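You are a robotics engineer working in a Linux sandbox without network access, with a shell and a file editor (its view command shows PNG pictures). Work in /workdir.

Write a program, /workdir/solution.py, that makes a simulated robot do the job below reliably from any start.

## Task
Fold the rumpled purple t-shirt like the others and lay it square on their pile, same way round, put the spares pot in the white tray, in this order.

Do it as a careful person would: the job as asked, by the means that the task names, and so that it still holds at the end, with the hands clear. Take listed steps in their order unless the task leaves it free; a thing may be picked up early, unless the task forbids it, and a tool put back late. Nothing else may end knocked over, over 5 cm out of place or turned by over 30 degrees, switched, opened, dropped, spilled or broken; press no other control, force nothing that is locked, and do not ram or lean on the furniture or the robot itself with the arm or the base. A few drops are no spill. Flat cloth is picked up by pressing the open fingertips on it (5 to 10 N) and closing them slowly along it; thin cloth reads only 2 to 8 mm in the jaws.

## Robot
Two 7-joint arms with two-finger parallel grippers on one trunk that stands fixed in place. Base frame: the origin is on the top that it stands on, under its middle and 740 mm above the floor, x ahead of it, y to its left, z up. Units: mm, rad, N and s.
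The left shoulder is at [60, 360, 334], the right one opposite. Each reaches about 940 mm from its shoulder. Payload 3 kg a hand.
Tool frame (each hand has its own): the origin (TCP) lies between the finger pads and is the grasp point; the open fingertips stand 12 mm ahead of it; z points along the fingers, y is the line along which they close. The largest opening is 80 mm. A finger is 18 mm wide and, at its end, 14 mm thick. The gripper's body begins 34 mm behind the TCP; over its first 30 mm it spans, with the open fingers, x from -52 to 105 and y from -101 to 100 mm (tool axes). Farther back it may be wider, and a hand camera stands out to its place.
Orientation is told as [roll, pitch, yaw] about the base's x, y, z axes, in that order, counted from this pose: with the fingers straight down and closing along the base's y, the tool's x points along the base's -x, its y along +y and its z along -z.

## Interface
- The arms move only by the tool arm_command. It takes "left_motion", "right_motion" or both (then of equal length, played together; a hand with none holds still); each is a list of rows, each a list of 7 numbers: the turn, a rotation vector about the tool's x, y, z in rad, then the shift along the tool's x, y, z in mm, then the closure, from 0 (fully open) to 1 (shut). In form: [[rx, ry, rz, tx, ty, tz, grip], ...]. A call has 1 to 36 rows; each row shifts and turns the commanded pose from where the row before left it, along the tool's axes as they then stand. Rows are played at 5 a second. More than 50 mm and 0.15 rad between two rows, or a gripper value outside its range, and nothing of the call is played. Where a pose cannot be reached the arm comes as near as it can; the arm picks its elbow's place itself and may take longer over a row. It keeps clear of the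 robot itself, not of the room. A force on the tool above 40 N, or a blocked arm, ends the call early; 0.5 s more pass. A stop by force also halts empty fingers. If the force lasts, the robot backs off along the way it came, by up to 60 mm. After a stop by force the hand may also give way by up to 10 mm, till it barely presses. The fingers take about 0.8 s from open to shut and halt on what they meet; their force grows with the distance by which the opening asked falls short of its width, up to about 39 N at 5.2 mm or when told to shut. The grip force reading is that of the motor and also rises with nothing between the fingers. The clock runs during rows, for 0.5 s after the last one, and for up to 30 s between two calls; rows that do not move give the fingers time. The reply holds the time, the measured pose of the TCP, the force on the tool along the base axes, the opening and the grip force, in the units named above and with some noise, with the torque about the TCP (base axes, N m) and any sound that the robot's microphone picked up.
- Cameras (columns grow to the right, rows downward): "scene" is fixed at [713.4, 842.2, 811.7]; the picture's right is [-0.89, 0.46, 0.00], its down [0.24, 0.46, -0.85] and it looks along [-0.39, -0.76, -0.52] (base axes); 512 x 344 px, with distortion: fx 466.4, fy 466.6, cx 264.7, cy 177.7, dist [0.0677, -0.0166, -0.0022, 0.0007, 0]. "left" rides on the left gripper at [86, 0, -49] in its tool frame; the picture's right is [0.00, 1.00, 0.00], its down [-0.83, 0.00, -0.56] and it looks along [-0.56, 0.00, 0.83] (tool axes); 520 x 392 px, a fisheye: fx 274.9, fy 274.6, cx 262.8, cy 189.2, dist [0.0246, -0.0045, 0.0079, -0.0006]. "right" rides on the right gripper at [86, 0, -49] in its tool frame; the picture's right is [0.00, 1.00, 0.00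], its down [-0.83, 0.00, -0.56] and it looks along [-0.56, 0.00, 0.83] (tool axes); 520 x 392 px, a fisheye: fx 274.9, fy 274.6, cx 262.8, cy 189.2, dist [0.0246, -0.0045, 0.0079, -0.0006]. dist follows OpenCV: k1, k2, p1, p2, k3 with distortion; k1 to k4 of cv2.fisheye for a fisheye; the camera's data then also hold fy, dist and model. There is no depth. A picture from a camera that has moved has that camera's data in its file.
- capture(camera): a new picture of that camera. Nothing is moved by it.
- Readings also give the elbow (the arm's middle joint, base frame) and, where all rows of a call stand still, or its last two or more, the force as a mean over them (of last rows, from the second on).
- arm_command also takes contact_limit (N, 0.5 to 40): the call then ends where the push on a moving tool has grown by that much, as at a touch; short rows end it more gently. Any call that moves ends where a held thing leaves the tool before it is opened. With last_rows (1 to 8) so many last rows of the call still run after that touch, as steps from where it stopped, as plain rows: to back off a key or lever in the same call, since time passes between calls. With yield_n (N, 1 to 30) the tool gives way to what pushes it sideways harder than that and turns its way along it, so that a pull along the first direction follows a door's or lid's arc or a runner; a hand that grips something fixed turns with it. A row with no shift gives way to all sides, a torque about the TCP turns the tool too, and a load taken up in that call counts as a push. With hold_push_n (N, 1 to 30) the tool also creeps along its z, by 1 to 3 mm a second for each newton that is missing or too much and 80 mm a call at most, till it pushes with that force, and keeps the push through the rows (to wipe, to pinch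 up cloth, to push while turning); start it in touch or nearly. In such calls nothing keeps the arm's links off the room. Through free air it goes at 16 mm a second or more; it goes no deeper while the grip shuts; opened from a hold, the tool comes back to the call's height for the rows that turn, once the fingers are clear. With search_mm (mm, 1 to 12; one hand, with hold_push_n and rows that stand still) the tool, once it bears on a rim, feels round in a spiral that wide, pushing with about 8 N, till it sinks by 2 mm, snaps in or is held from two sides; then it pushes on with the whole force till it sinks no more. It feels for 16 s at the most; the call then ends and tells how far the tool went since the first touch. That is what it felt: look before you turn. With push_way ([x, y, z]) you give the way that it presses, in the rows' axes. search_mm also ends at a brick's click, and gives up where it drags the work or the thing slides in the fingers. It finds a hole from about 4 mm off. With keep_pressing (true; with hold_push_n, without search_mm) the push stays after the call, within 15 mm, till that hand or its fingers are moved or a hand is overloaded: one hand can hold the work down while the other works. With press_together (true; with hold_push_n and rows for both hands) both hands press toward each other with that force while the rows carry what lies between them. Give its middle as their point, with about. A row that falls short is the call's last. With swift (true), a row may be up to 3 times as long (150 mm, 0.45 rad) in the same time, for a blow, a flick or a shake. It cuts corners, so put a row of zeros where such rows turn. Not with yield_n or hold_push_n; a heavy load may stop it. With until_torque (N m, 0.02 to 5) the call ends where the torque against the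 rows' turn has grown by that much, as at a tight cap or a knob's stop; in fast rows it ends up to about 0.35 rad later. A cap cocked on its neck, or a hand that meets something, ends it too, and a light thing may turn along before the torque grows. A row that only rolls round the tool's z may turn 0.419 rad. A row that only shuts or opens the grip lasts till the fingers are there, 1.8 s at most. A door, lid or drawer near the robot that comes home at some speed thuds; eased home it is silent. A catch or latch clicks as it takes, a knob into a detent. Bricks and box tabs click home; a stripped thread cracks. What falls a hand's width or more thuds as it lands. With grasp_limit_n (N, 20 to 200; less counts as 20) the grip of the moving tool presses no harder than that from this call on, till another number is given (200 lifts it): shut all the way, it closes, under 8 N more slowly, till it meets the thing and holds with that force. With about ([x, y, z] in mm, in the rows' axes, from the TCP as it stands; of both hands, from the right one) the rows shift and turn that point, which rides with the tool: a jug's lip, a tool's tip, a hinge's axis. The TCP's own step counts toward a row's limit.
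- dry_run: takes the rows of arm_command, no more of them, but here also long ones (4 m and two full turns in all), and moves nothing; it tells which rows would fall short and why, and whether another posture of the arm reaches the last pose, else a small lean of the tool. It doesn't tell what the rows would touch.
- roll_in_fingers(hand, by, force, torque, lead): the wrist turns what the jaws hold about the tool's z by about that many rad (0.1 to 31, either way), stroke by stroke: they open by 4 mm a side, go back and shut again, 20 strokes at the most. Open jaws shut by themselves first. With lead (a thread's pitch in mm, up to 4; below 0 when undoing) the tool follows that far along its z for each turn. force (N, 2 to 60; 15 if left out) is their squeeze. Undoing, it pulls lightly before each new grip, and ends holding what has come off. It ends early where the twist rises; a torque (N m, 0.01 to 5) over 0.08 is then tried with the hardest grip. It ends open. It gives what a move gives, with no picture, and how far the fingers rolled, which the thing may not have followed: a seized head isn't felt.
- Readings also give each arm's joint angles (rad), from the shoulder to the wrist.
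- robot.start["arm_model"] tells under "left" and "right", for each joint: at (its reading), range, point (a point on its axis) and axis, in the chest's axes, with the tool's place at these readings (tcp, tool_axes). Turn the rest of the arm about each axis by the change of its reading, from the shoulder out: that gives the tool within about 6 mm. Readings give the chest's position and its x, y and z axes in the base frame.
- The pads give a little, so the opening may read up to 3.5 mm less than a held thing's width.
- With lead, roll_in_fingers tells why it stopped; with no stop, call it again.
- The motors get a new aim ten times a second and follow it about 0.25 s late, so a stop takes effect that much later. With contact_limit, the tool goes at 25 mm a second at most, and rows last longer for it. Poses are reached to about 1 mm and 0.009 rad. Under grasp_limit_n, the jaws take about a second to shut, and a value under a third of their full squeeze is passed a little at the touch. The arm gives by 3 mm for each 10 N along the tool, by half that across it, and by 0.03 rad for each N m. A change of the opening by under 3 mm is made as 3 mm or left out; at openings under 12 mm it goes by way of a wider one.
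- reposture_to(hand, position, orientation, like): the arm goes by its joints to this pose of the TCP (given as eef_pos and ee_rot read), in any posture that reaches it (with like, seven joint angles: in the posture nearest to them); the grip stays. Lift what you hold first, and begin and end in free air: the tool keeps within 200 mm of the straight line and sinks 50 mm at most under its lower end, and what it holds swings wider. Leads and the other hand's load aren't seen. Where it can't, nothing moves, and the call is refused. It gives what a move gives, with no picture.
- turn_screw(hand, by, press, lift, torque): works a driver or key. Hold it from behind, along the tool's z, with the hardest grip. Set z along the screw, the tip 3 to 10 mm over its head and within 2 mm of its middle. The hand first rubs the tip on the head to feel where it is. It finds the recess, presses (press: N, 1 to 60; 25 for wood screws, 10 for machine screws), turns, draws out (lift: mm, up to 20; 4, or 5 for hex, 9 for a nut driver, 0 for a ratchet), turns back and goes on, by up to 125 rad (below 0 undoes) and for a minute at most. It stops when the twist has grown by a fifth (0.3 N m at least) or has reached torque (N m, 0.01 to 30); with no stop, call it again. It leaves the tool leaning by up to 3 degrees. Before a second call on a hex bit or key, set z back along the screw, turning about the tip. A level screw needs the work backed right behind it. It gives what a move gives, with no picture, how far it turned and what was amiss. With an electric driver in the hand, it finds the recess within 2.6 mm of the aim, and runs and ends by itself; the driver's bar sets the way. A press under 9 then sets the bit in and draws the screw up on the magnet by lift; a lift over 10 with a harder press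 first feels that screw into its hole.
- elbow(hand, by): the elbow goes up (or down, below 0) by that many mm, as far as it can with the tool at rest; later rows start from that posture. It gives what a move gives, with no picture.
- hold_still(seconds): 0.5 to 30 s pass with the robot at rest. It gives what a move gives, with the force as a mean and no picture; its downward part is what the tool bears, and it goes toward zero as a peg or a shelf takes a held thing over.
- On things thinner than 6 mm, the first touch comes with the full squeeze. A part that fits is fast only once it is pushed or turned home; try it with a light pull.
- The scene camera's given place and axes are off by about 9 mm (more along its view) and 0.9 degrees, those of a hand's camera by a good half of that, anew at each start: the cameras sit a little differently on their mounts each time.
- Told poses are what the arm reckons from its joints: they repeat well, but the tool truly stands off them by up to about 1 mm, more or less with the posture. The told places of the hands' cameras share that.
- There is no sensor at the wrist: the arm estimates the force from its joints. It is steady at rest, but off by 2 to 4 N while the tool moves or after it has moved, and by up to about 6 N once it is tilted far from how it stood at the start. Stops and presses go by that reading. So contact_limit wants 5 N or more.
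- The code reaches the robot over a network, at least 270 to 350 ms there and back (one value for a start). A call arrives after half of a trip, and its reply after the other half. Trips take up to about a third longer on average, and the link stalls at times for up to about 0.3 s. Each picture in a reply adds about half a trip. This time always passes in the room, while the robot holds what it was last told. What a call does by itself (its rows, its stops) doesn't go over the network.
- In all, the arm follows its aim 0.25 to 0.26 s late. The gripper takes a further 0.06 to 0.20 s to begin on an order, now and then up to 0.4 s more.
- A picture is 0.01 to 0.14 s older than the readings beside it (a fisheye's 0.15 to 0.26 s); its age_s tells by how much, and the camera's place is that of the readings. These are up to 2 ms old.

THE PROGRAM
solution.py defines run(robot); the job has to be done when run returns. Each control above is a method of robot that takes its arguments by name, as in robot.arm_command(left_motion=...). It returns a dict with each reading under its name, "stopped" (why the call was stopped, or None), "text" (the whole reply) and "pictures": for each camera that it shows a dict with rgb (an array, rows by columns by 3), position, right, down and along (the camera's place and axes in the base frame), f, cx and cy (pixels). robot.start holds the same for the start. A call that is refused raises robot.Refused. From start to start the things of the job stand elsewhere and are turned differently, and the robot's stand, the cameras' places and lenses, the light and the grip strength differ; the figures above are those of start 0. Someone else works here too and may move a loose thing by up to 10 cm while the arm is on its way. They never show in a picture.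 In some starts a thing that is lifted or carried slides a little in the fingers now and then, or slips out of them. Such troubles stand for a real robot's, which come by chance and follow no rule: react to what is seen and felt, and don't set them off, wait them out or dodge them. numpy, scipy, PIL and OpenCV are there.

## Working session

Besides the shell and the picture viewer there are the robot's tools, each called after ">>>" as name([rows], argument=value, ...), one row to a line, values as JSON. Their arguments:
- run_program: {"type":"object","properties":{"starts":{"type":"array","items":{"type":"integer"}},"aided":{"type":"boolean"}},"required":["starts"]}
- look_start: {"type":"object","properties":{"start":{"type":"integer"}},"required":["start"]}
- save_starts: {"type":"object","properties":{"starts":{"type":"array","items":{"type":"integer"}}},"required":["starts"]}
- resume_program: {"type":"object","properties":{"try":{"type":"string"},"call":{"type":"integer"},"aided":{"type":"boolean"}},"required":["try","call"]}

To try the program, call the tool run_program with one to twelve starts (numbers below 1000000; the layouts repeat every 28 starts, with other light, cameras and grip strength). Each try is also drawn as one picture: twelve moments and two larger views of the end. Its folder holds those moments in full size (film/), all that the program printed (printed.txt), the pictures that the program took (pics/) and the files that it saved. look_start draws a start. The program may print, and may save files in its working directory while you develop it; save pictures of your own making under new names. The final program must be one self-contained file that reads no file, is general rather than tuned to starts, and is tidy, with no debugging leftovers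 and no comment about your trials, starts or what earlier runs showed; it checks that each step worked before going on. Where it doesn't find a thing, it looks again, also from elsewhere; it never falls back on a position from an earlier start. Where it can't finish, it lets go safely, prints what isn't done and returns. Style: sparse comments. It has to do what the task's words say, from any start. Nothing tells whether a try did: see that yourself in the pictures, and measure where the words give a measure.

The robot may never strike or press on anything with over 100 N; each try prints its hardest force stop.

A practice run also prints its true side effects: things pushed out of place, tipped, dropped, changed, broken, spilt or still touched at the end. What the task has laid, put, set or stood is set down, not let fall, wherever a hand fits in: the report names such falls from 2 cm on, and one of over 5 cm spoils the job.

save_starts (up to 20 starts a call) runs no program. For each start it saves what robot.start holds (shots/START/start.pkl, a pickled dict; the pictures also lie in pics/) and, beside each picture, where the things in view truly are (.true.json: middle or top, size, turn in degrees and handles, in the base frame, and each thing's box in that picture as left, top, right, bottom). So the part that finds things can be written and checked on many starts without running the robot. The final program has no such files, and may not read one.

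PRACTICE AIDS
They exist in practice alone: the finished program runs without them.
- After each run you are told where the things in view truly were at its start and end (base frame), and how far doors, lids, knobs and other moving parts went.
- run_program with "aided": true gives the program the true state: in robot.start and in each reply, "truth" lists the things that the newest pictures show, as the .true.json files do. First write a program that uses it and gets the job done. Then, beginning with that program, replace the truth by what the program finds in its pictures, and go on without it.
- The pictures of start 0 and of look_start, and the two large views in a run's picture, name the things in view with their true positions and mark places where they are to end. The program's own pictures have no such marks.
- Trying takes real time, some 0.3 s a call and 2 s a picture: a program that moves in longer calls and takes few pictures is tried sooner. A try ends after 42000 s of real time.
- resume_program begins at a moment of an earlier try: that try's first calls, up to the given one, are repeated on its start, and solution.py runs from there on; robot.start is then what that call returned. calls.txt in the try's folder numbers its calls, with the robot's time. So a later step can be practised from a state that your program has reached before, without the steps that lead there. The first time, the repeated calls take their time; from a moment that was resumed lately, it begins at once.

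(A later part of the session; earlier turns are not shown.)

View /tmp/m.png

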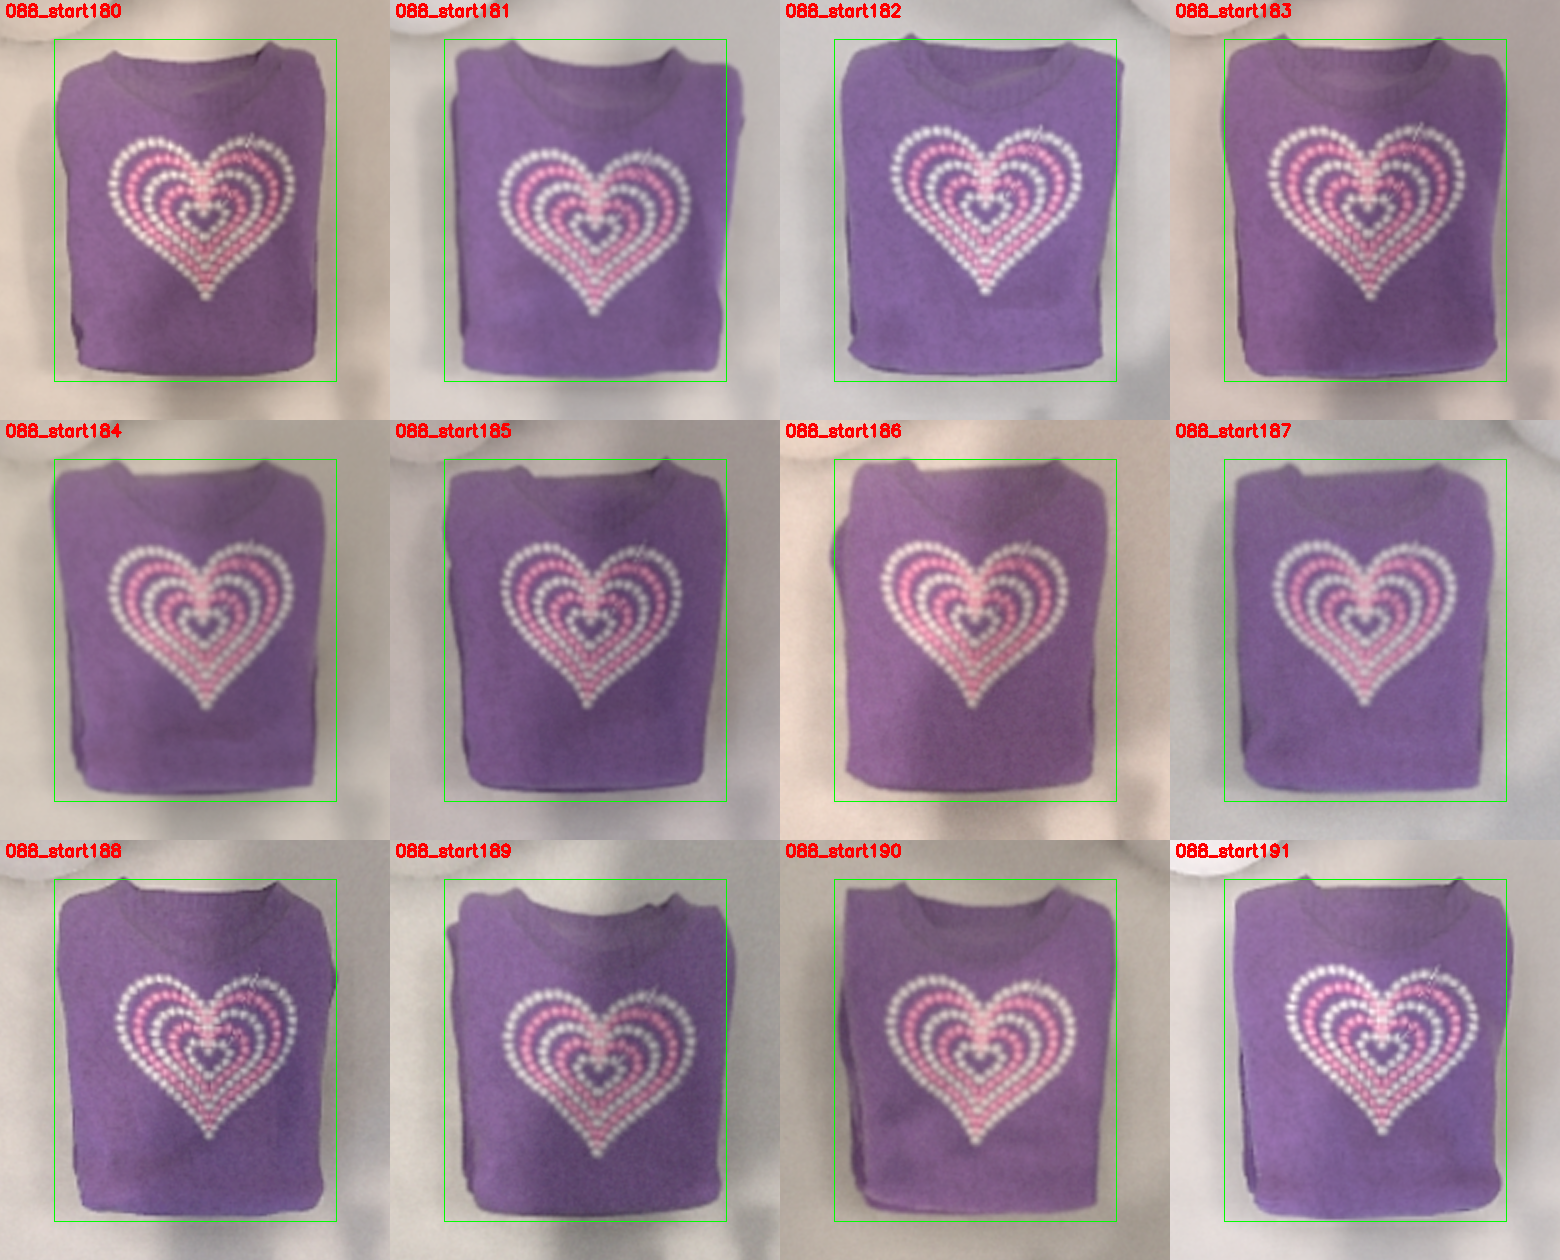

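```bash
cd /workdir && md5sum solution.py && wc -l solution.py && ls runs | tail -15 && ls runs/088_start188 runs/088_start188/pics && cat runs/088_start188/printed.txt && tail -40 runs/088_start188/calls.txt | cut -c1-200
```

```text
b7009464990ad0e2ae5a0d9669dcfa72  solution.py
1093 solution.py
087_start177
087_start178
087_start179
088_start180
088_start181
088_start182
088_start183
088_start184
088_start185
088_start186
088_start187
088_start188
088_start189
088_start190
088_start191
runs/088_start188:
calls.txt
film
film.png
pics
printed.txt
solution.py

runs/088_start188/pics:
000_left.json
000_left.png
000_right.json
000_right.png
000_scene.json
000_scene.png
002_left.json
002_left.png
003_right.json
003_right.png
006_left.json
006_left.png
007_right.json
007_right.png
009_left.json
009_left.png
010_right.json
010_right.png
013_left.json
013_left.png
014_right.json
014_right.png
017_left.json
017_left.png
022_left.json
022_left.png
025_left.json
025_left.png
032_right.json
032_right.png
034_right.json
034_right.png
043_left.json
043_left.png
058_left.json
058_left.png
062_left.json
062_left.png
064_left.json
064_left.png
066_left.json
066_left.png
079_left.json
079_left.png
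096_left.json
096_left.png
098_left.json
098_left.png
105_left.json
105_left.png
115_left.json
115_left.png
117_right.json
117_right.png
119_right.json
119_right.png
121_right.json
121_right.png
126_right.json
126_right.png
128_right.json
128_right.png
136_right.json
136_right.png
138_right.json
138_right.png
141_right.json
141_right.png
145_right.json
145_right.png
147_right.json
147_right.png
152_right.json
152_right.png
157_right.json
157_right.png
159_right.json
159_right.png
161_right.json
161_right.png
91 233.3 s reposture_to
92 233.6 s capture
93 235.6 s reposture_to
94 235.9 s capture
95 237.2 s dry_run
96 239.2 s reposture_to
97 240.7 s arm_command
98 241.0 s capture
99 242.4 s arm_command
100 242.7 s capture
101 245.8 s arm_command
102 249.7 s arm_command
103 253.0 s arm_command
104 254.8 s arm_command
105 257.8 s arm_command
106 259.2 s reposture_to
107 259.5 s capture
108 261.3 s reposture_to
109 261.7 s capture
110 264.4 s reposture_to
111 264.8 s capture
112 265.9 s dry_run
113 267.8 s reposture_to
114 269.2 s arm_command
115 269.5 s capture
116 270.9 s arm_command
117 271.2 s capture
118 274.4 s arm_command
119 278.0 s arm_command
120 280.8 s arm_command
121 281.1 s capture
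122 284.1 s arm_command
123 285.9 s arm_command
124 288.3 s arm_command
125 289.9 s reposture_to
126 290.2 s capture
127 292.1 s reposture_to
128 292.4 s capture
129 294.4 s reposture_to
130 294.7 s capture
```

```bash
cd /workdir && sed -n 1,400p solution.py
```

```text
"""Folds the rumpled t-shirt, lays it on the pile, then puts the spares pot in the white tray.

The shirt is hung from a sleeve, spread face down by one side, folded in three lengthwise and in
half across, and turned over on to the pile. Lengths are in mm, angles in degrees.
"""
import re
from contextlib import suppress
from itertools import combinations

import cv2
import numpy as np
from numpy.linalg import norm
from scipy.ndimage import gaussian_filter1d
from scipy.optimize import least_squares
from scipy.spatial.transform import Rotation as Rot
from scipy.stats import skew

HANDS = ("left", "right")
SHOULDER = {"left": np.array([60.0, 360.0, 334.0]), "right": np.array([60.0, -360.0, 334.0])}
FINGERS_DOWN = np.diag([-1.0, 1.0, -1.0])
CAMERA_PLACE, CAMERA_TILT = np.array([86.0, 0.0, -49.0]), 34.0
HAND_SPHERES = np.array([[0, -75, -60, 27], [0, -35, -60, 27], [0, 35, -60, 27], [0, 75, -60, 27],
                         [0, -45, -8, 14], [0, 45, -8, 14], [-36, 0, -55, 18], [88, 0, -50, 20],
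                         [0, 0, -130, 46], [0, 0, -210, 52]], float)
GRID_X, GRID_Y = np.arange(-60.0, 640.0), np.arange(-860.0, 740.0)
UP = np.array([0.0, 0.0, 1.0])
AJAR, SHUT = 0.4, 1.0

SHIRT_LENGTH, SHIRT_HALF_WIDTH = 411.0, 140.0
PLEATED = 430.0  # a shorter diagonal from the neck to the hem shows a pleat across the back
SLEEVE_TIP = (-80.0, 240.0)  # from the neck, along and across the shirt
FOLDED_LENGTH, FOLDED_WIDTH, PILE_TOP = 227.0, 187.0, 41.0
STRIP_WIDTH = 165.0  # narrower than the pile, as the side folds open a little while the packet hangs
TAPER = 12.0  # by which the strip is narrower at the hem, so that this stays hidden under the chest
SLIP = 14.0  # by which the packet's collar half grows when the fingers gather its fold
INSET = (22.0, 30.0)  # of the left and the right hand from the packet's sides
POT_MIDDLE, POT_GRIP, GRIP_OVER_RIM = 17.0, 25.0, 39.0
TRAY_HALF = np.array([65.0, 50.0])


class Setback(Exception):
    """A step did not work."""


class Blocked(Setback):
    """A move fell short."""


class Missed(Setback):
    """A grasp came up empty and disturbed nothing, so the step can be repeated."""


# ---------------------------------------------------------------- geometry

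def unit(v):
    return np.asarray(v, float) / norm(v)


def heading(angle):
    return np.array([np.cos(np.radians(angle)), np.sin(np.radians(angle))])


def bearing(v):
    return np.degrees(np.arctan2(v[1], v[0]))


def farthest(points, direction):
    return points[np.argmax(points @ direction)]


def turn(axis, angle):
    return Rot.from_rotvec(np.radians(angle) * np.asarray(axis, float)).as_matrix()


def tool(yaw=0.0, pitch=0.0, roll=0.0):
    """Turned about the vertical, then with the wrist leant to +x (pitch) and to -y (roll)."""
    return Rot.from_euler("zyx", [yaw, pitch, roll], degrees=True).as_matrix() @ FINGERS_DOWN


def pointing(fingers, camera_side=UP, spin=0.0):
    z = unit(fingers)
    x = unit(camera_side - z * (z @ camera_side))
    return np.stack([x, np.cross(z, x), z], 1) @ turn(UP, spin)


def leaning(way, lean):
    """Fingers down, with the camera and the wrist's lean toward a level direction."""
    way = np.array([*way, 0.0])
    return turn(np.cross(UP, way), lean) @ pointing(-UP, way)


def overhead(camera, tilt=0.0):
    Q = tool(0, CAMERA_TILT + tilt)
    return np.asarray(camera, float) - Q @ CAMERA_PLACE, Q, AJAR


def wrist_room(hand, p, Q):
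    """How much farther the wrist is from the shoulder than in the fully bent arm."""
    joint = p - 210 * Q[:, 2] - SHOULDER[hand]
    to_elbow = 320 * UP + 0.3 * joint * [1, 1, 0] - joint
    return norm(joint + 88 * unit(to_elbow - Q[:, 2] * (to_elbow @ Q[:, 2]))) - 212


def within_reach(hand, p, yaw, pitch, room=15):
    """The pose, moved and leant as far as needed for the arm to be neither too bent nor too straight."""
    aside = p[1] - SHOULDER[hand][1]
    p = np.array([max(p[0], SHOULDER[hand][0] + np.sqrt(max(0.0, 188 ** 2 - aside ** 2))), p[1], p[2]])
    while wrist_room(hand, p, tool(yaw, pitch)) < room and pitch < 45:
        pitch += 1
    while wrist_room(hand, p, tool(yaw, pitch)) > 470 and pitch > 0:
        pitch -= 1
    p[2] = max(p[2], pitch - 2)
    return p, tool(yaw, pitch)


def approaches(p, leans):
    """The right hand's leaning postures at p, those clearest of the post and of its own base first."""
    def merit(azimuth, lean):
        Q = turn(UP, azimuth) @ tool(0, lean)
        centres, radii = p + HAND_SPHERES[:, :3] @ Q.T, HAND_SPHERES[:, 3]
        post = norm(centres[:, :2], axis=1) - radii - np.where(centres[:, 2] < 130, 62, 22)
        base = norm((centres - SHOULDER["right"])[:, :2], axis=1) - radii - np.where(centres[:, 2] < 45, 90, 70)
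        return min(post.min(), base.min(), wrist_room("right", p, Q), 50) - 0.1 * abs(azimuth) - 3 * lean, Q
    rated = [merit(azimuth, lean) for azimuth in range(-90, 91, 10) for lean in leans]
    return [Q for _, Q in sorted(rated, key=lambda pair: -pair[0])]


def joints_for(model, p, Q, guess):
    """Joint angles near a guess, above all in the third joint, for a pose in the chest's frame."""
    def error(q):
        place, rotation = np.array(model["tcp"], float), np.array(model["tool_axes"], float).T
        for point, axis, angle in reversed(list(zip(model["point"], model["axis"], q - model["at"]))):
            R = Rot.from_rotvec(angle * unit(axis)).as_matrix()
            place, rotation = point + R @ (place - point), R @ rotation
        return np.r_[place - p, 300 * Rot.from_matrix(rotation @ Q.T).as_rotvec(), (q - guess) * [3, 1, 9, 1, 1, 1, 1]]
    low, high = (np.array(model["range"]) + [0.05, -0.05]).T
    return least_squares(error, np.clip(guess, low + 0.01, high - 0.01), bounds=(low, high), max_nfev=30).x


def rows_between(poses):
    return [[float(x) for x in (*Rot.from_matrix(R.T @ Q).as_rotvec(), *(R.T @ (q - p)), closure)]
            for (p, R, _), (q, Q, closure) in zip(poses, poses[1:])]


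class Frame:
    """Coordinates on the table: u along a direction, v to the right of it."""

    def __init__(self, origin, along):
        self.origin, self.U = np.asarray(origin, float), unit(along)
        self.V = np.array([self.U[1], -self.U[0]])

    def at(self, u, v, *z):
        return np.array([*(self.origin + u * self.U + v * self.V), *z])

    def of(self, points):
        return (points - self.origin) @ self.U, (points - self.origin) @ self.V


# ---------------------------------------------------------------- cameras

def project(pic, points):
    d = np.asarray(points, float) - pic["position"]
    x, y, z = d @ pic["right"], d @ pic["down"], d @ pic["along"]
    r = np.hypot(x, y) + 1e-9
    t = np.arctan2(r, z)
    scale = t * np.polyval([*pic["dist"][::-1], 1], t * t) / r
    return np.stack([x * scale * pic["f"] + pic["cx"], y * scale * pic["fy"] + pic["cy"]], -1)


def rays(pic, pixels):
    a, b = (pixels[..., 0] - pic["cx"]) / pic["f"], (pixels[..., 1] - pic["cy"]) / pic["fy"]
    t = r = np.hypot(a, b) + 1e-9
    for _ in range(8):
        t = r / np.polyval([*pic["dist"][::-1], 1], t * t)
    local = np.stack([a / r * np.sin(t), b / r * np.sin(t), np.cos(t)], -1)
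    return local @ np.array([pic["right"], pic["down"], pic["along"]])


def on_plane(pic, pixels, level, axis=2):
    d = rays(pic, pixels)
    return pic["position"] + d * ((level - pic["position"][axis]) / d[..., axis])[..., None]


def remounted(pic, mount):
    """The picture with its camera shifted and turned on its mount."""
    axes = np.array([pic["right"], pic["down"], pic["along"]], float)
    right, down, along = Rot.from_rotvec(mount[3:6]).as_matrix() @ axes
    return {**pic, "position": pic["position"] + mount[:3] @ axes, "right": right, "down": down, "along": along}


def from_above(pic, image, z):
    """An image laid on to the table grid at height z."""
    X, Y = np.meshgrid(GRID_X, GRID_Y, indexing="ij")
    pixels = project(pic, np.stack([X, Y, np.full_like(X, z)], -1)).astype(np.float32)
    return cv2.remap(np.asarray(image, np.float32), pixels[..., 0], pixels[..., 1], cv2.INTER_LINEAR)


def tints(pic):
    """Blue and red against green (log ratios), with the light's colour taken out."""
    image = cv2.GaussianBlur(np.asarray(pic["rgb"], np.float32), (0, 0), 0.7) + 4
    r, g, b = np.moveaxis(np.log(image), 2, 0)
    blue, red = b - g, r - g
    pale = (image.mean(2) > 80) & (image.max(2) < 250) & (np.abs(blue) < 0.25) & (np.abs(red) < 0.3)
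    if pale.sum() > 500:
        return blue - np.median(blue[pale]), red - np.median(red[pale])
    return blue, red


def purple(pic):
    """Above zero where there is purple cloth, in warm light or in cool shade."""
    blue, red = tints(pic)
    return np.minimum(blue - 0.18, 0.65 * blue + red - 0.26)


def pink(blue, red, depth=1.0):
    return (red > 0.25 * depth) & (red > blue + 0.12 * depth) & (blue > 0.03)


def brightness(pic):
    return np.log(np.asarray(pic["rgb"], np.float32).mean(2) + 8)


def past_gripper(pic):
    """Where the picture shows the room rather than the hand's own fingers."""
    clear = np.ones(pic["rgb"].shape[:2])
    clear[275:, :205] = clear[275:, 315:] = clear[345:] = 0
    return clear


def contours(mask):
    found = cv2.findContours(mask.astype(np.uint8), cv2.RETR_EXTERNAL, cv2.CHAIN_APPROX_NONE)[0]
    return sorted(found, key=cv2.contourArea, reverse=True)


def closed(mask, gap):
    return cv2.morphologyEx(mask.astype(np.uint8), cv2.MORPH_CLOSE, np.ones((gap, gap)))


def on_table(contour):
    return contour[:, 0, ::-1] + np.array([GRID_X[0], GRID_Y[0]])


# ---------------------------------------------------------------- finding things

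def find_shirt(pic, y_limit, z=4.0):
    """The loose shirt's outline, counter-clockwise."""
    found = contours((from_above(pic, purple(pic), z) > 0) & (GRID_Y < y_limit))
    if found and cv2.contourArea(found[0]) > 8000:
        return on_table(found[0])


def find_cuff(outline):
    """A short straight edge between two square corners: each corner with its inward direction."""
    if outline is None:
        return None
    ring = gaussian_filter1d(np.tile(outline, (3, 1)), 2, axis=0)
    walked = np.r_[0, np.cumsum(norm(np.diff(ring, axis=0), axis=1))]
    ring = np.stack([np.interp(np.arange(walked[-1]), walked, ring[:, k]) for k in (0, 1)], 1)
    best, cuff = 2.7, None
    for i in range(len(ring) // 3, 2 * len(ring) // 3):
        for j in range(i + 78, i + 100, 3):
            edge = Frame(ring[i + 7], ring[j - 7] - ring[i + 7])
            ends, sides = ring[[i - 3, j + 3]], [unit(ring[i - 17] - ring[i - 3]), unit(ring[j + 17] - ring[j + 3])]
            cost = np.abs(edge.of(ring[i + 7:j - 7])[1]).mean() + 3 * sum(norm(s + edge.V) for s in sides)
            if cost < best:
                best = cost
                cuff = [(p + s * edge.of(p)[1], unit(s + k * edge.U)) for p, s, k in zip(ends, sides, (1, -1))]
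    return cuff


def find_print(pic, z):
    """The points of the heart that is printed on a shirt's front."""
    blue, red = tints(pic)
    less_blue = cv2.morphologyEx(from_above(pic, blue - red, z), cv2.MORPH_BLACKHAT, np.ones((61, 61)))
    cloth = from_above(pic, purple(pic), z) > 0.1
    inside = cv2.drawContours(np.zeros(cloth.shape, np.uint8), contours(closed(cloth, 15)), -1, 1, -1)
    rest = cv2.erode(inside, np.ones((9, 9))) * ((less_blue > 0.12) | ~cloth)
    _, labels, stats, _ = cv2.connectedComponentsWithStats(closed(rest, 11))
    for label, (_, _, width, height, area) in enumerate(stats):
        if label and 5000 < area < 11000 and max(width, height) < 140:
            return np.argwhere(labels == label) + [GRID_X[0], GRID_Y[0]]


def find_heart(pic):
    heart = find_print(pic, PILE_TOP)
    return None if heart is None else heart.mean(0)


def find_pile(pic, top=PILE_TOP):
    """The pile's frame (u runs from the collars to the heart's tip), its length and its width."""
    heart = find_print(pic, top)
    if heart is None:
        return None
    for contour in contours(from_above(pic, purple(pic), top - 8) > 0):
        outline = on_table(cv2.convexHull(contour)).astype(np.float32)
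        if cv2.pointPolygonTest(outline, tuple(heart.mean(0)), False) > 0:
            a, b, c, _ = cv2.boxPoints(cv2.minAreaRect(outline))
            across, along = sorted((b - a, c - b), key=lambda side: abs(skew(heart @ side)))
            if 190 < norm(along) < 270 and 150 < norm(across) < 230:
                return Frame((a + c) / 2, along * np.sign(skew(heart @ along))), norm(along), norm(across)


def find_edge(pic):
    """Points where the table's top gives way to the dark floor, unless its front face shows in between."""
    clear = cv2.erode(from_above(pic, past_gripper(pic), 0), np.ones((21, 21))) > 0.99
    level = cv2.GaussianBlur(from_above(pic, brightness(pic), 0), (0, 0), 1.5)
    drop = (level[:-6] - level[6:]) * (clear[:-6] & clear[6:]) * (GRID_X[3:-3, None] > 380)
    columns = np.flatnonzero((np.abs(GRID_Y - pic["position"][1]) < 350) & (GRID_Y % 10 == 0))
    rows = drop[:, columns].argmax(0)
    points = np.stack([GRID_X[rows + 3], GRID_Y[columns], 0 * rows], 1)[drop[rows, columns] > 0.35]
    if len(points) >= 10:
        points = points[np.abs(points[:, 0] - np.median(points[:, 0])) < 10]
    if len(points) >= 10 and pic["position"][0] < points[0, 0] + 10:
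        return points


def find_pot(pic):
    """Where the pot stands. From straight above, only a pale ring shows round its label."""
    blue, red = tints(pic)
    on_shirt = cv2.blur(((purple(pic) > 0) & (blue > red)).astype(np.float32), (31, 31)) > 0.08
    for contour in (c for depth in (1.0, 0.6, 0.4) for c in contours(closed(pink(blue, red, depth) & ~on_shirt, 5))):
        m = cv2.moments(cv2.convexHull(contour))
        if m["m00"] > 20:
            place = on_plane(pic, np.array([m["m10"], m["m01"]]) / m["m00"], POT_MIDDLE)
            sight = place - pic["position"]
            if 28 < np.sqrt(m["m00"]) * norm(sight) / pic["f"] < 52 and sight @ pic["along"] > 0:
                return place[:2]


def find_tray(pic, near=None):
    """The tray's frame: four straight rims of the right size round a plain, pale floor.

    Near a known frame, two rims will do.
    """
    blue, red = tints(pic)
    pale = (np.abs(blue) < 0.2) & (np.abs(red) < 0.2)
    pale = cv2.erode(from_above(pic, pale * past_gripper(pic), 20), np.ones((9, 9))) > 0.9
    by_pot = cv2.dilate(from_above(pic, pink(blue, red), 20), np.ones((25, 25))) > 0.5
    level = cv2.GaussianBlur(from_above(pic, brightness(pic), 20), (0, 0), 1.3)
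    slope = np.stack(np.gradient(level), -1) * pale[..., None]
    X, Y = np.meshgrid(GRID_X[::2], GRID_Y[::2], indexing="ij")

    def halved(image):
        return np.pad(cv2.resize(image.astype(np.float32), X.shape[::-1], interpolation=cv2.INTER_AREA), 45)

    def mean_at(image, offsets):
        corners = np.round(np.array(offsets) / 2).astype(int) + 45
        return sum(image[i:i + X.shape[0], j:j + X.shape[1]] for i, j in corners) / len(offsets)

    busy = halved((np.minimum(norm(slope, axis=2) / 0.02, 1) + ~pale) * ~by_pot)
    best, tray = 0.38 if near else 0.55, None
    for angle in [bearing(near.U)] if near else range(0, 180, 4):
        f, steps = Frame((0, 0), heading(angle)), np.linspace(-1, 1, 7)
        rim = halved(np.clip((np.abs(slope @ f.U) - np.abs(slope @ f.V)) / 0.015, -1, 1))
        rim = cv2.GaussianBlur(rim, (0, 0), 1)
        sides = [mean_at(rim, [f.at(u, 34 * t) for t in steps]) for u in (-62, 62)]
        sides += [-mean_at(rim, [f.at(48 * t, v) for t in steps]) for v in (-47, 47)]
        if near:
            sides = [np.maximum(*sides[:2]), np.maximum(*sides[2:])]
        floor = mean_at(busy, [f.at(u, v) for u in (-32, 0, 32) for v in (-18, 0, 18)])
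        score = (np.mean(sides, 0) + np.min(sides, 0) - floor) / 2
        if near:
            score *= np.hypot(X - near.origin[0], Y - near.origin[1]) < 12
        if score.max() > best:
            best, tray = score.max(), Frame((X.flat[score.argmax()], Y.flat[score.argmax()]), f.U)
    return tray


def largest_cloth(pic):
    found = contours(purple(pic) > 0)
    if not found or cv2.contourArea(found[0]) < 1500:
        raise Setback("no cloth hangs where it should")
    return found[0]


def lowest_ray(pic):
    """The line of sight to the lowest point of the shirt that hangs before a level camera.

    The hem's opening is too dark to show a colour, so dark patches count unless they reach down to the table.
    """
    grey = cv2.blur(np.asarray(pic["rgb"], np.float32).mean(2), (3, 3))
    cloth = cv2.drawContours(np.zeros(grey.shape, np.uint8), [largest_cloth(pic)], 0, 1, -1)
    for patch in contours((grey < np.median(grey[cloth > 0]) + 22) & (cloth == 0))[:40]:
        if rays(pic, patch[:, 0].astype(float))[:, 2].min() > -0.12:
            cv2.drawContours(cloth, [patch], 0, 1, -1)
    lines = rays(pic, contours(cv2.morphologyEx(cloth, cv2.MORPH_OPEN, np.ones((5, 5))))[0][:, 0].astype(float))
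    return pic["position"], unit(lines[lines[:, 2] < lines[:, 2].min() + 0.006].mean(0))


def tip_ray(pic, near):
    """The line of sight to the lower left corner of the sleeve that hangs over the table's edge."""
    outline = on_plane(pic, largest_cloth(pic)[:, 0].astype(float), near[0], 0)
    outline = outline[norm(outline - near, axis=1) < 90]
    if not len(outline):
        raise Setback("the sleeve does not hang over the table's edge")
    out = outline @ [0, 0.6, -0.8]
    return pic["position"], unit(outline[out > out.max() - 1].mean(0) - pic["position"])


def find_corner(pic, frame, z):
```

```bash
cd /workdir && python3 -c "
from PIL import Image, ImageDraw
import glob
fs=sorted(glob.glob('runs/088_start188/pics/1[1-6]*_right.png'))
W,H=390,294
im=Image.new('RGB',(W*4,H*((len(fs)+3)//4)))
for i,f in enumerate(fs):
    a=Image.open(f).convert('RGB').resize((W,H)); ImageDraw.Draw(a).text((5,5),f.split('/')[-1],fill=(255,255,0)); im.paste(a,((i%4)*W,(i//4)*H))
im.save('/tmp/p188.png')
"
```

```text
(no output)
```

View /tmp/p188.png

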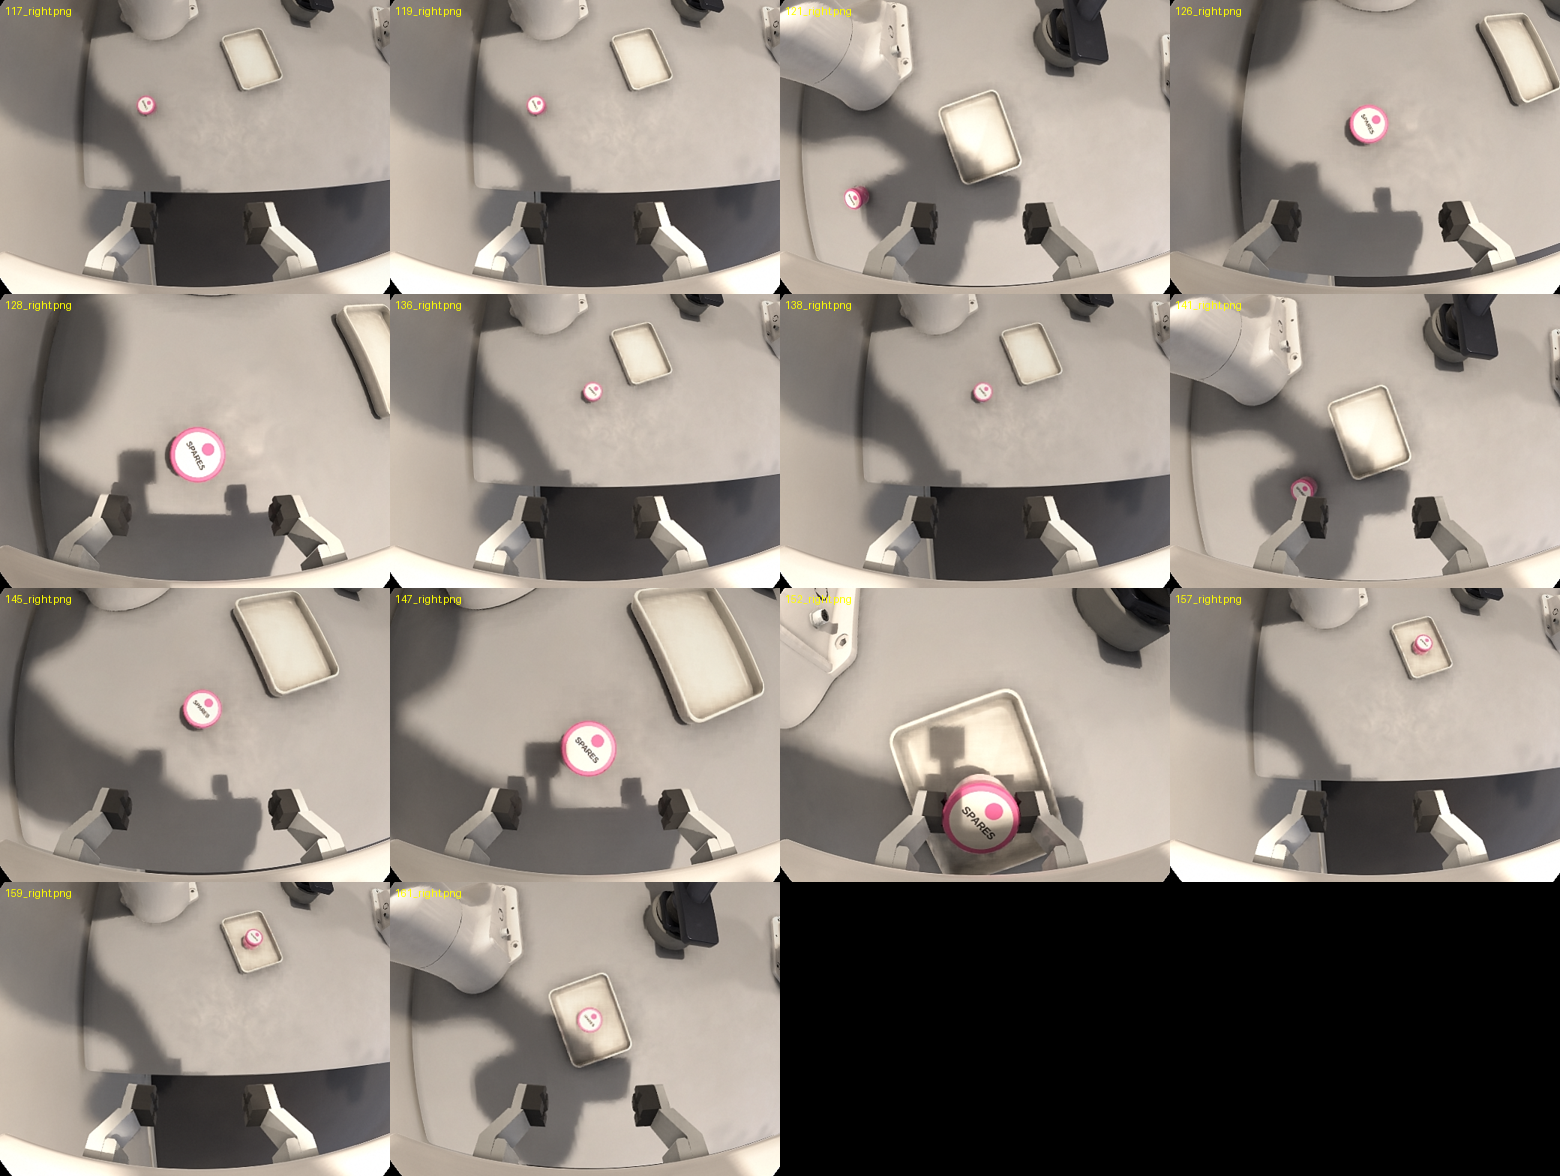

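```bash
cd /workdir && sed -n 400,760p solution.py
```

```text
def find_corner(pic, frame, z):
    """How far to the left the hanging packet's collar half reaches at its lower end."""
    outline = np.concatenate(contours(purple(pic) > 0)[:4] or [np.zeros((1, 1, 2))])[:, 0].astype(float)
    outline = on_plane(pic, outline[rays(pic, outline)[:, 2] < -0.5], z)[:, :2]
    u, v = frame.of(outline)
    outline = outline[(np.abs(u) < 80) & (v < -30) & (v > -150)]
    if len(outline) > 20:
        lobe = outline[norm(outline - farthest(outline, -frame.V - frame.U), axis=1) < 15]
        return -frame.of(farthest(lobe, -frame.V - 0.6 * frame.U))[1]


def crossing(lines):
    """The point nearest to some lines, and its greatest distance from them."""
    across = [np.eye(3) - np.outer(d, d) for _, d in lines]
    point = np.linalg.solve(sum(across), sum(A @ o for A, (o, _) in zip(across, lines)))
    return point, max(norm(A @ (point - o)) for A, (o, _) in zip(across, lines))


def calibrate(pics):
    """The camera's true seat on its mount: that under which its pictures agree about the landmarks."""
    def pixel(pic, place, z):
        return None if place is None else project(pic, [*place, z])

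    def miss(pic, seen, point):
        d, w = rays(pic, seen), point - pic["position"]
        return (w - d * (d @ w)) / (1 + norm(w) / 400)

    def residuals(x, with_pot):
        r = [x[:3] / 4, x[3:6] / 0.007, [(x[10] - PILE_TOP) / 4]]
        for pic, (pot, heart, edge) in zip(pics, marks):
            pic = remounted(pic, x)
            if pot is not None and with_pot:
                r.append(miss(pic, pot, np.array([*x[6:8], POT_MIDDLE])))
            if heart is not None:
                r.append(miss(pic, heart, x[8:11]))
            if edge is not None:
                r.append((on_plane(pic, edge, 0)[:, 0] - x[11]) / np.sqrt(len(edge) / 2))
        return np.concatenate(r)

    marks = []
    for pic in pics:
        edge = find_edge(pic)
        marks.append((pixel(pic, find_pot(pic), POT_MIDDLE), pixel(pic, find_heart(pic), PILE_TOP),
                      None if edge is None else project(pic, edge)))
    for with_pot in (True, False):
        x = np.array([0.0] * 6 + [*pics[0]["position"][:2]] * 2 + [PILE_TOP, pics[0]["position"][0]])
        for loss in ("linear", "soft_l1"):
            x = least_squares(residuals, x, loss=loss, f_scale=1.5, x_scale=[5] * 3 + [0.01] * 3 + [50] * 6,
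                              args=(with_pot,)).x
        if np.abs(residuals(x, with_pot)).max() < 5:
            return x[:6]
    return np.zeros(6)


# ---------------------------------------------------------------- moving

class Arms:
    def __init__(self, robot):
        self.robot, self.reply = robot, robot.start
        self.aim = {hand: self.measured(hand, 0.0) for hand in HANDS}
        self.mount = {hand: np.zeros(6) for hand in HANDS}

    def measured(self, hand, closure):
        rotation = Rot.from_euler("xyz", self.reply[hand + "_ee_rot"]).as_matrix() @ FINGERS_DOWN
        return np.array(self.reply[hand + "_eef_pos"], float), rotation, closure

    def place(self, hand):
        return self.aim[hand][0]

    def width(self, hand):
        return self.reply[hand + "_width"]

    def holds(self, hand):
        return self.aim[hand][2] == SHUT and self.width(hand) > 1.2

    def look(self, hand):
        reply = self.robot.capture(camera=hand)
        return remounted(reply["pictures"][hand], self.mount[hand])

    def path(self, ways, step):
        at = {hand: self.aim[hand] for hand in HANDS if any(hand in way for way in ways)}
        path = []
        for way in ways:
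            legs, rows = {}, way.get("rows", 1)
            for hand, (p, R, g) in at.items():
                goal = (*way.get(hand, ()), None, None, None)
                q, Q, c = (old if new is None else new for old, new in zip((p, R, g), goal))
                twist = Rot.from_matrix(R.T @ Q).as_rotvec()
                legs[hand] = p, q - p, R, twist, c, g - c
                rows = max(rows, int(np.ceil(max(norm(q - p) / step, norm(twist) / 0.13))))
            for t in np.linspace(0, 1, rows + 1)[1:]:
                at = {hand: (p + t * shift, R @ Rot.from_rotvec(t * twist).as_matrix(), c + (1 - t) * back)
                      for hand, (p, shift, R, twist, c, back) in legs.items()}
                path.append(at)
        return path

    def go(self, *ways, step=45.0, **options):
        """Moves through ways, each {hand: (place, rotation, closure), "rows": least number of rows}.

        Parts that are None or left out stay. Returns whether a contact_limit ended the move.
        """
        path, resumes_left = self.path(ways, step) if any(ways) else [], 3
        while path:
            part, path, motions = path[:36], path[36:], {}
            held = [hand for hand in part[0] if self.holds(hand) and all(at[hand][2] == SHUT for at in part)]
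            for hand in part[0]:
                motions[hand + "_motion"] = rows_between([self.aim[hand]] + [at[hand] for at in part])
            self.reply = self.robot.arm_command(**motions, **options)
            ended = self.reply["stopped"] or ("out of reach" in self.reply["text"] and "out of reach")
            for hand, goal in part[-1].items():
                actual = self.measured(hand, goal[2])
                drifted = abs(goal[0][2]) > 30 and norm(actual[0] - goal[0]) > 2.5
                self.aim[hand] = actual if ended or drifted else goal
            if not all(self.holds(hand) for hand in held) or "held thing left" in (self.reply["stopped"] or ""):
                raise Setback("what was held slipped from the fingers")
            if self.reply["stopped"] and "contact_limit" in options:
                return True
            row = self.row_to_resume(len(part))
            if row and resumes_left:
                resumes_left -= 1
                self.aim.update({hand: self.measured(hand, goal[2]) for hand, goal in part[row - 1].items()})
                path = self.path([part[row - 1]], 15) + part[row:] + path
            elif self.reply["stopped"] or any(norm(self.place(hand) - at[0]) > 25 for hand, at in part[-1].items()):
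                raise Blocked(f"a move ended early ({ended})")
        return False

    def row_to_resume(self, rows):
        """Where to go on after a passing jolt on the table top, or after the arms just failed to clear each other."""
        jolt = re.search(r"row (\d+) \((\w+) hand\): the force on the tool passed", self.reply["stopped"] or "")
        if jolt and 0 < self.place(jolt[2])[2] < 32 and norm(self.reply[jolt[2] + "_force"]) < 15:
            return int(jolt[1])
        near = re.search(r"row (\d+): the arm would meet the other arm; short by ([\d.]+) mm", self.reply["text"])
        if near and int(near[1]) < rows and float(near[2]) < 15 and not self.reply["stopped"]:
            return int(near[1]) + 1

    def reaches(self, hand, places, Q):
        rows = rows_between([self.aim[hand]] + [(p, Q, self.aim[hand][2]) for p in places])
        return "every row is in reach" in self.robot.dry_run(**{hand + "_motion": rows})["text"]

    def settle(self, hand, p, Q, closure=None, swing=0.0):
        """Goes by the joints to a pose, with the wrist unwound and the elbow up or swung outward."""
        side, p = 1 if hand == "left" else -1, np.asarray(p, float)
        base = -side * np.arctan2(*(p - 210 * Q[:, 2] - SHOULDER[hand])[1::-1])
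        roll = side * np.arctan2(-Q[0, 1], Q[1, 1])
        guess = [base - swing, swing / 2, swing, 2.1, -swing / 2, 1.3, base + roll - 2 * np.pi * (roll > 1.8)]
        like = joints_for(self.robot.start["arm_model"][hand], p - self.robot.start["chest position"], Q, guess)
        try:
            self.reply = self.robot.reposture_to(
                hand=hand, position=[float(x) for x in p], like=[float(x) for x in like],
                orientation=[float(x) for x in Rot.from_matrix(Q @ FINGERS_DOWN).as_euler("xyz")])
        except self.robot.Refused as refusal:
            raise Setback(f"a pose is out of reach ({refusal})") from None
        if self.reply["stopped"]:
            self.aim[hand] = self.measured(hand, self.aim[hand][2])
            raise Setback(f"a move ended early ({self.reply['stopped']})")
        self.aim[hand] = p, Q, self.aim[hand][2]
        if closure is not None and closure != self.aim[hand][2]:
            self.go({hand: (None, None, closure)})

    def pinch(self, spots, inward, z=12.3, slide=0.0):
        """Presses the open fingertips on the cloth and closes them; an empty hand tries again farther in."""
        ajar = {hand: self.aim[hand][2] for hand in spots}
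        empty = list(spots)
        for deeper in (0, 7, 14):
            def level(height, rows):
                return {"rows": rows, **{hand: ([*(spots[hand] + deeper * inward), height],) for hand in empty}}
            try:
                self.go(level(42, 1), level(21, 2), level(z, 3),
                        {"rows": 6 if slide else 3,
                         **{hand: ([*(spots[hand] + (deeper + slide) * inward), z], None, SHUT) for hand in empty}})
            except Blocked:
                pass
            empty = [hand for hand in spots if not 2 < self.width(hand) < 16]
            if not empty:
                return
            self.go({hand: (self.place(hand) + 10 * UP, None, ajar[hand]) for hand in empty}, level(50, 2))
        self.go({hand: (None, None, ajar[hand]) for hand in spots},
                {hand: ([*spot, 130],) for hand, spot in spots.items()})
        raise Missed("the fingers caught no cloth")

    def release(self, away):
        """Opens the fingers and slips them off the cloth, each hand along its level direction."""
        def step(along, up, closure):
            return {hand: (self.place(hand) + [*(along * way), up], None, closure) for hand, way in away.items()}
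        self.go(step(0, 2, 0.85), step(10, 9, 0.78), step(20, 22, 0.65), step(24, 38, 0.5))


# ---------------------------------------------------------------- the job

class Job:
    def __init__(self, robot):
        self.arms = Arms(robot)
        self.pile = self.heart = self.edge = self.side = self.end = self.axis = self.collar = None

    def at(self, x, y, z):
        """A place given from the table's front edge and from the pile's end of the free stretch."""
        return np.array([self.edge + x, self.end + y, z], float)

    def search(self, hand, find, spots, what):
        for spot in spots:
            self.arms.settle(hand, *overhead(spot))
            found = find(self.arms.look(hand))
            if found is not None:
                return found
        raise Setback(f"{what} was not found")

    def shirt_outline(self, y, z, short=0):
        spots = [self.at(-111, y, 430), self.at(-90, y - 60, 470), self.at(-140, y + 40, 470)]
        return self.search("left", lambda pic: find_shirt(pic, self.side - short, z), spots, "the shirt")

    def survey(self):
        """Calibrates the hands' cameras and measures the pile, the table's edge and the free stretch."""
        arms = self.arms
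        arms.go({hand: ([max(arms.place(hand)[0], 400), arms.place(hand)[1], 350], None, AJAR) for hand in HANDS},
                {"left": overhead([370, 200, 470], 6), "right": overhead([370, -300, 480], 6)})
        pics = {hand: [arms.look(hand)] for hand in HANDS}
        heart = find_heart(pics["left"][0])
        if heart is None:
            heart = self.search("left", find_heart, [[350, y, 450] for y in (450, 250, 50)], "the pile")
        y = heart[1]
        for left, right in ((([480, y - 150, 300], tool(-165, 5)), ([480, y - 765, 300], tool(165, 5))),
                            (([440, y - 20, 300], tool(-80, 25, 10)), ([440, y - 785, 300], tool(80, 25, -5))),
                            (overhead([heart[0] + 50, y, 400]), overhead([360, y - 740, 420]))):
            with suppress(Blocked):
                arms.go({"left": left, "right": right})
            for hand in HANDS:
                pics[hand].append(arms.look(hand))
        for hand in HANDS:
            arms.mount[hand] = calibrate(pics[hand])
            pics[hand] = [remounted(pic, arms.mount[hand]) for pic in pics[hand]]
        edges = [edge for edge in map(find_edge, pics["left"] + pics["right"]) if edge is not None]
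        if not edges:
            edges = [self.search("left", find_edge, [[380, y - k, 400] for k in (100, 300)], "the table's edge")]
        self.edge = np.median(np.concatenate(edges)[:, 0])
        self.measure_pile(heart)
        self.side = self.pile.origin[1] - 97
        tray, pot = find_tray(pics["right"][-1]), find_pot(pics["right"][-1])
        things = [tray.at(u, v)[1] for u in (-62, 62) for v in (-47, 47)] if tray else []
        things += [pot[1] + 19] if pot is not None and pot[0] > 150 else []
        self.end = self.side - np.clip(self.side - 460 - max(things, default=self.side), 5, 15)

    def measure_pile(self, near):
        def find(pic):
            heart, pile = find_heart(pic), find_pile(pic)
            if heart is not None and self.pile and norm(heart - self.heart) < 6:
                return self.pile, self.heart
            return pile and (pile[0], heart)
        spots = [[near[0] + x, near[1] + y, z] for x, y, z in ((50, 0, 400), (80, -40, 470), (20, 40, 470))]
        self.pile, self.heart = self.search("left", find, spots, "the pile")

    def hang(self):
        """Lifts the shirt by a sleeve, so that the opposite corner of the hem hangs lowest."""
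        arms = self.arms
        arms.settle("right", self.at(89, -705, 280), tool(90, 20, 30), 0.0)
        spots = [self.at(-101, -260, 430), self.at(-81, -420, 380), self.at(-141, -160, 430)]
        corner, inward = self.search("left", lambda pic: find_cuff(find_shirt(pic, self.side)), spots, "a sleeve")[0]
        Q = pointing(-UP, np.array([*inward, 0]) * (1 if inward[1] > 0 else -1))
        arms.go({"left": ([*(corner + 14 * inward), 170], Q)})
        outline = find_shirt(arms.look("left"), self.side)
        cuff = find_cuff(outline)
        if cuff and norm(cuff[0][0] - corner) < 30:
            corner, inward = cuff[0]
        elif outline is None or norm(farthest(outline, -inward) - corner) > 15:
            raise Missed("the sleeve is not where it was")
        spot = corner + 14 * inward
        arms.go({"left": ([*spot, 90],)})
        arms.pinch({"left": spot}, inward)
        top = np.array([self.edge - 81, max(self.end - 340, -100), 660])
        arms.go({"left": ([*spot, 150],)}, {"left": (top, tool(-90, 0, -30))})

    def take_hem(self):
        arms, top, lines = self.arms, self.arms.place("left"), []
        for azimuth, lean, away, z in ((55, 60, 180, 190), (0, 70, 130, 204), (27, 65, 170, 196)):
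            place = [*(top[:2] + away * heading(azimuth - 90)), z]
            arms.go({"right": (place, turn(UP, azimuth) @ tool(90, 0, lean), 0.0)})
            lines.append(lowest_ray(arms.look("right")))
            corner, doubt = min(map(crossing, combinations(lines, 2)), key=lambda c: c[1], default=(top, np.inf))
            if doubt < 4:
                break
        if doubt > 8 or norm((corner - top)[:2]) > 110:
            raise Missed("the shirt's lowest corner was not found")
        if not 440 < top[2] - corner[2] < 560:
            raise Setback("the shirt does not hang by its diagonal")
        grip = corner + 16 * UP
        arms.go({"right": (grip - [0, 70, 0], tool(90, 0, 90))}, {"right": (grip,), "rows": 3},
                {"right": (None, None, SHUT)})
        if not arms.holds("right"):
            arms.go({"right": (None, None, 0.0)}, {"right": (grip + [40, -150, 30], tool(90, 0, 70))})
            raise Missed("the hem was missed")

    def lay_diagonal(self):
        """Lays the shirt down between the hands, which leaves the other sleeve on the far side."""
        arms = self.arms
        half = norm(arms.place("left") - arms.place("right")) / 2 - 4
        start = (arms.place("left") + arms.place("right")) / 2
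        slant = half * np.array([0, *heading(15)])
        ways = []
        for t in np.linspace(0, 1, 5)[1:]:
            middle = start + t * (self.at(-41, -445, 330) + slant - start)
            line = half * np.array([0, *heading(90 - 75 * t)])
            ways.append({"left": (middle + line, tool(-90, 30 * t, -30 * (1 - t))),
                         "right": (middle - line, tool(90, 30 * t, 90 * (1 - t)))})
        arms.go(*ways)
        arms.go({hand: (arms.place(hand) - 60 * UP,) for hand in HANDS},
                {hand: within_reach(hand, arms.place(hand) - [150, 0, 190], yaw, 30)
                 for hand, yaw in zip(HANDS, (-90, 90))},
                {"left": within_reach("left", self.at(-241, -220, 130), -90, 30),
                 "right": within_reach("right", self.at(-251, -445, 80), 90, 25)}, step=40)
        arms.go({"left": (None, None, AJAR)}, {"left": (arms.place("left") + [60, 0, 100],)})

    def take_sleeve(self):
        arms = self.arms
        for spot in (self.at(-101, -255, 420), self.at(-60, -230, 330)):
            arms.go({"left": overhead(spot)})
            cuff = find_cuff(find_shirt(arms.look("left"), self.side))
            if cuff:
                break
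        else:
            raise Setback("the second sleeve does not show")
        corner, inward = cuff[1]
        arms.go({"left": ([*(corner + 17 * inward), 100], tool(-90))})
        arms.pinch({"left": corner + 17 * inward}, inward)

    def spread(self):
        """Hangs the shirt by one side, draws it over the edge on to the table and folds that side in."""
        arms = self.arms

        def both(xl, zl, xr, zr, pitch_l=30, pitch_r=20, yl=-83):
            return {"left": within_reach("left", self.at(xl, yl, zl), -90, pitch_l),
                    "right": within_reach("right", self.at(xr, -405, zr), 90, pitch_r)}
        arms.go({"left": ([*arms.place("left")[:2], 120],)},
                both(-21, 560, -21, 453), both(80, 530, 90, 423), both(89, 227, 104, 120))
        arms.go(both(-221, 227, -168, 120), both(-225, 135, -207, 34, 30, 20), step=35)
        arms.go(both(-174, 125, -201, 33, 25, 25, -90), both(-108, 82, -190, 31, 25, 25, -101),
                both(-62, 27, -179, 23, 15, 25, -108), step=25)
        arms.release({hand: heading(-10) for hand in HANDS})
        arms.go({"left": (arms.place("left") + 80 * UP,), "right": (self.at(-110, -440, 130),)})
        arms.settle("right", self.at(-1, -620, 220), tool(90, 10))

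    def measure_shirt(self):
        """The spread shirt's frame, the far corner of its hem, and where the far fold is to run at hem and chest."""
        outline = self.shirt_outline(-223, 4)
        hem = farthest(outline, heading(-50))
        along = 85.0
        for _ in range(3):
            neck = Frame(farthest(outline, heading(along - 12)), heading(along)).at(-4, -52)
            along = bearing(neck - hem) - bearing((SHIRT_LENGTH, SHIRT_HALF_WIDTH))
        shirt = Frame(neck, heading(along))
        u, v = shirt.of(outline)
        if abs(norm(neck - hem) - np.hypot(SHIRT_LENGTH, SHIRT_HALF_WIDTH)) > 35 or abs(v.min() + 92) > 35:
            raise Setback("the shirt did not spread out flat")
        hem_fold, fold = (min(v[np.abs(u + k) < 25].min() + STRIP_WIDTH, 88) for k in (370, 80))
        return shirt, hem, hem_fold - TAPER, max(fold, 77)

    def draw_out(self, shirt):
        """Pulls the collar end along and strokes the hem the other way, which opens a pleat across the back."""
        arms, parked, by = self.arms, self.arms.aim["right"], np.clip(self.end - shirt.origin[1], 0, 25)
        spot, back = shirt.at(-35, 35), Frame(shirt.at(-345, -25), shirt.U)
        arms.go({"left": ([*spot, 110], leaning(-shirt.V, -20), 0.62),
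                 "right": (back.at(0, 0, 80), leaning(shirt.V, 25), 0.62)})
        with suppress(Setback):
```

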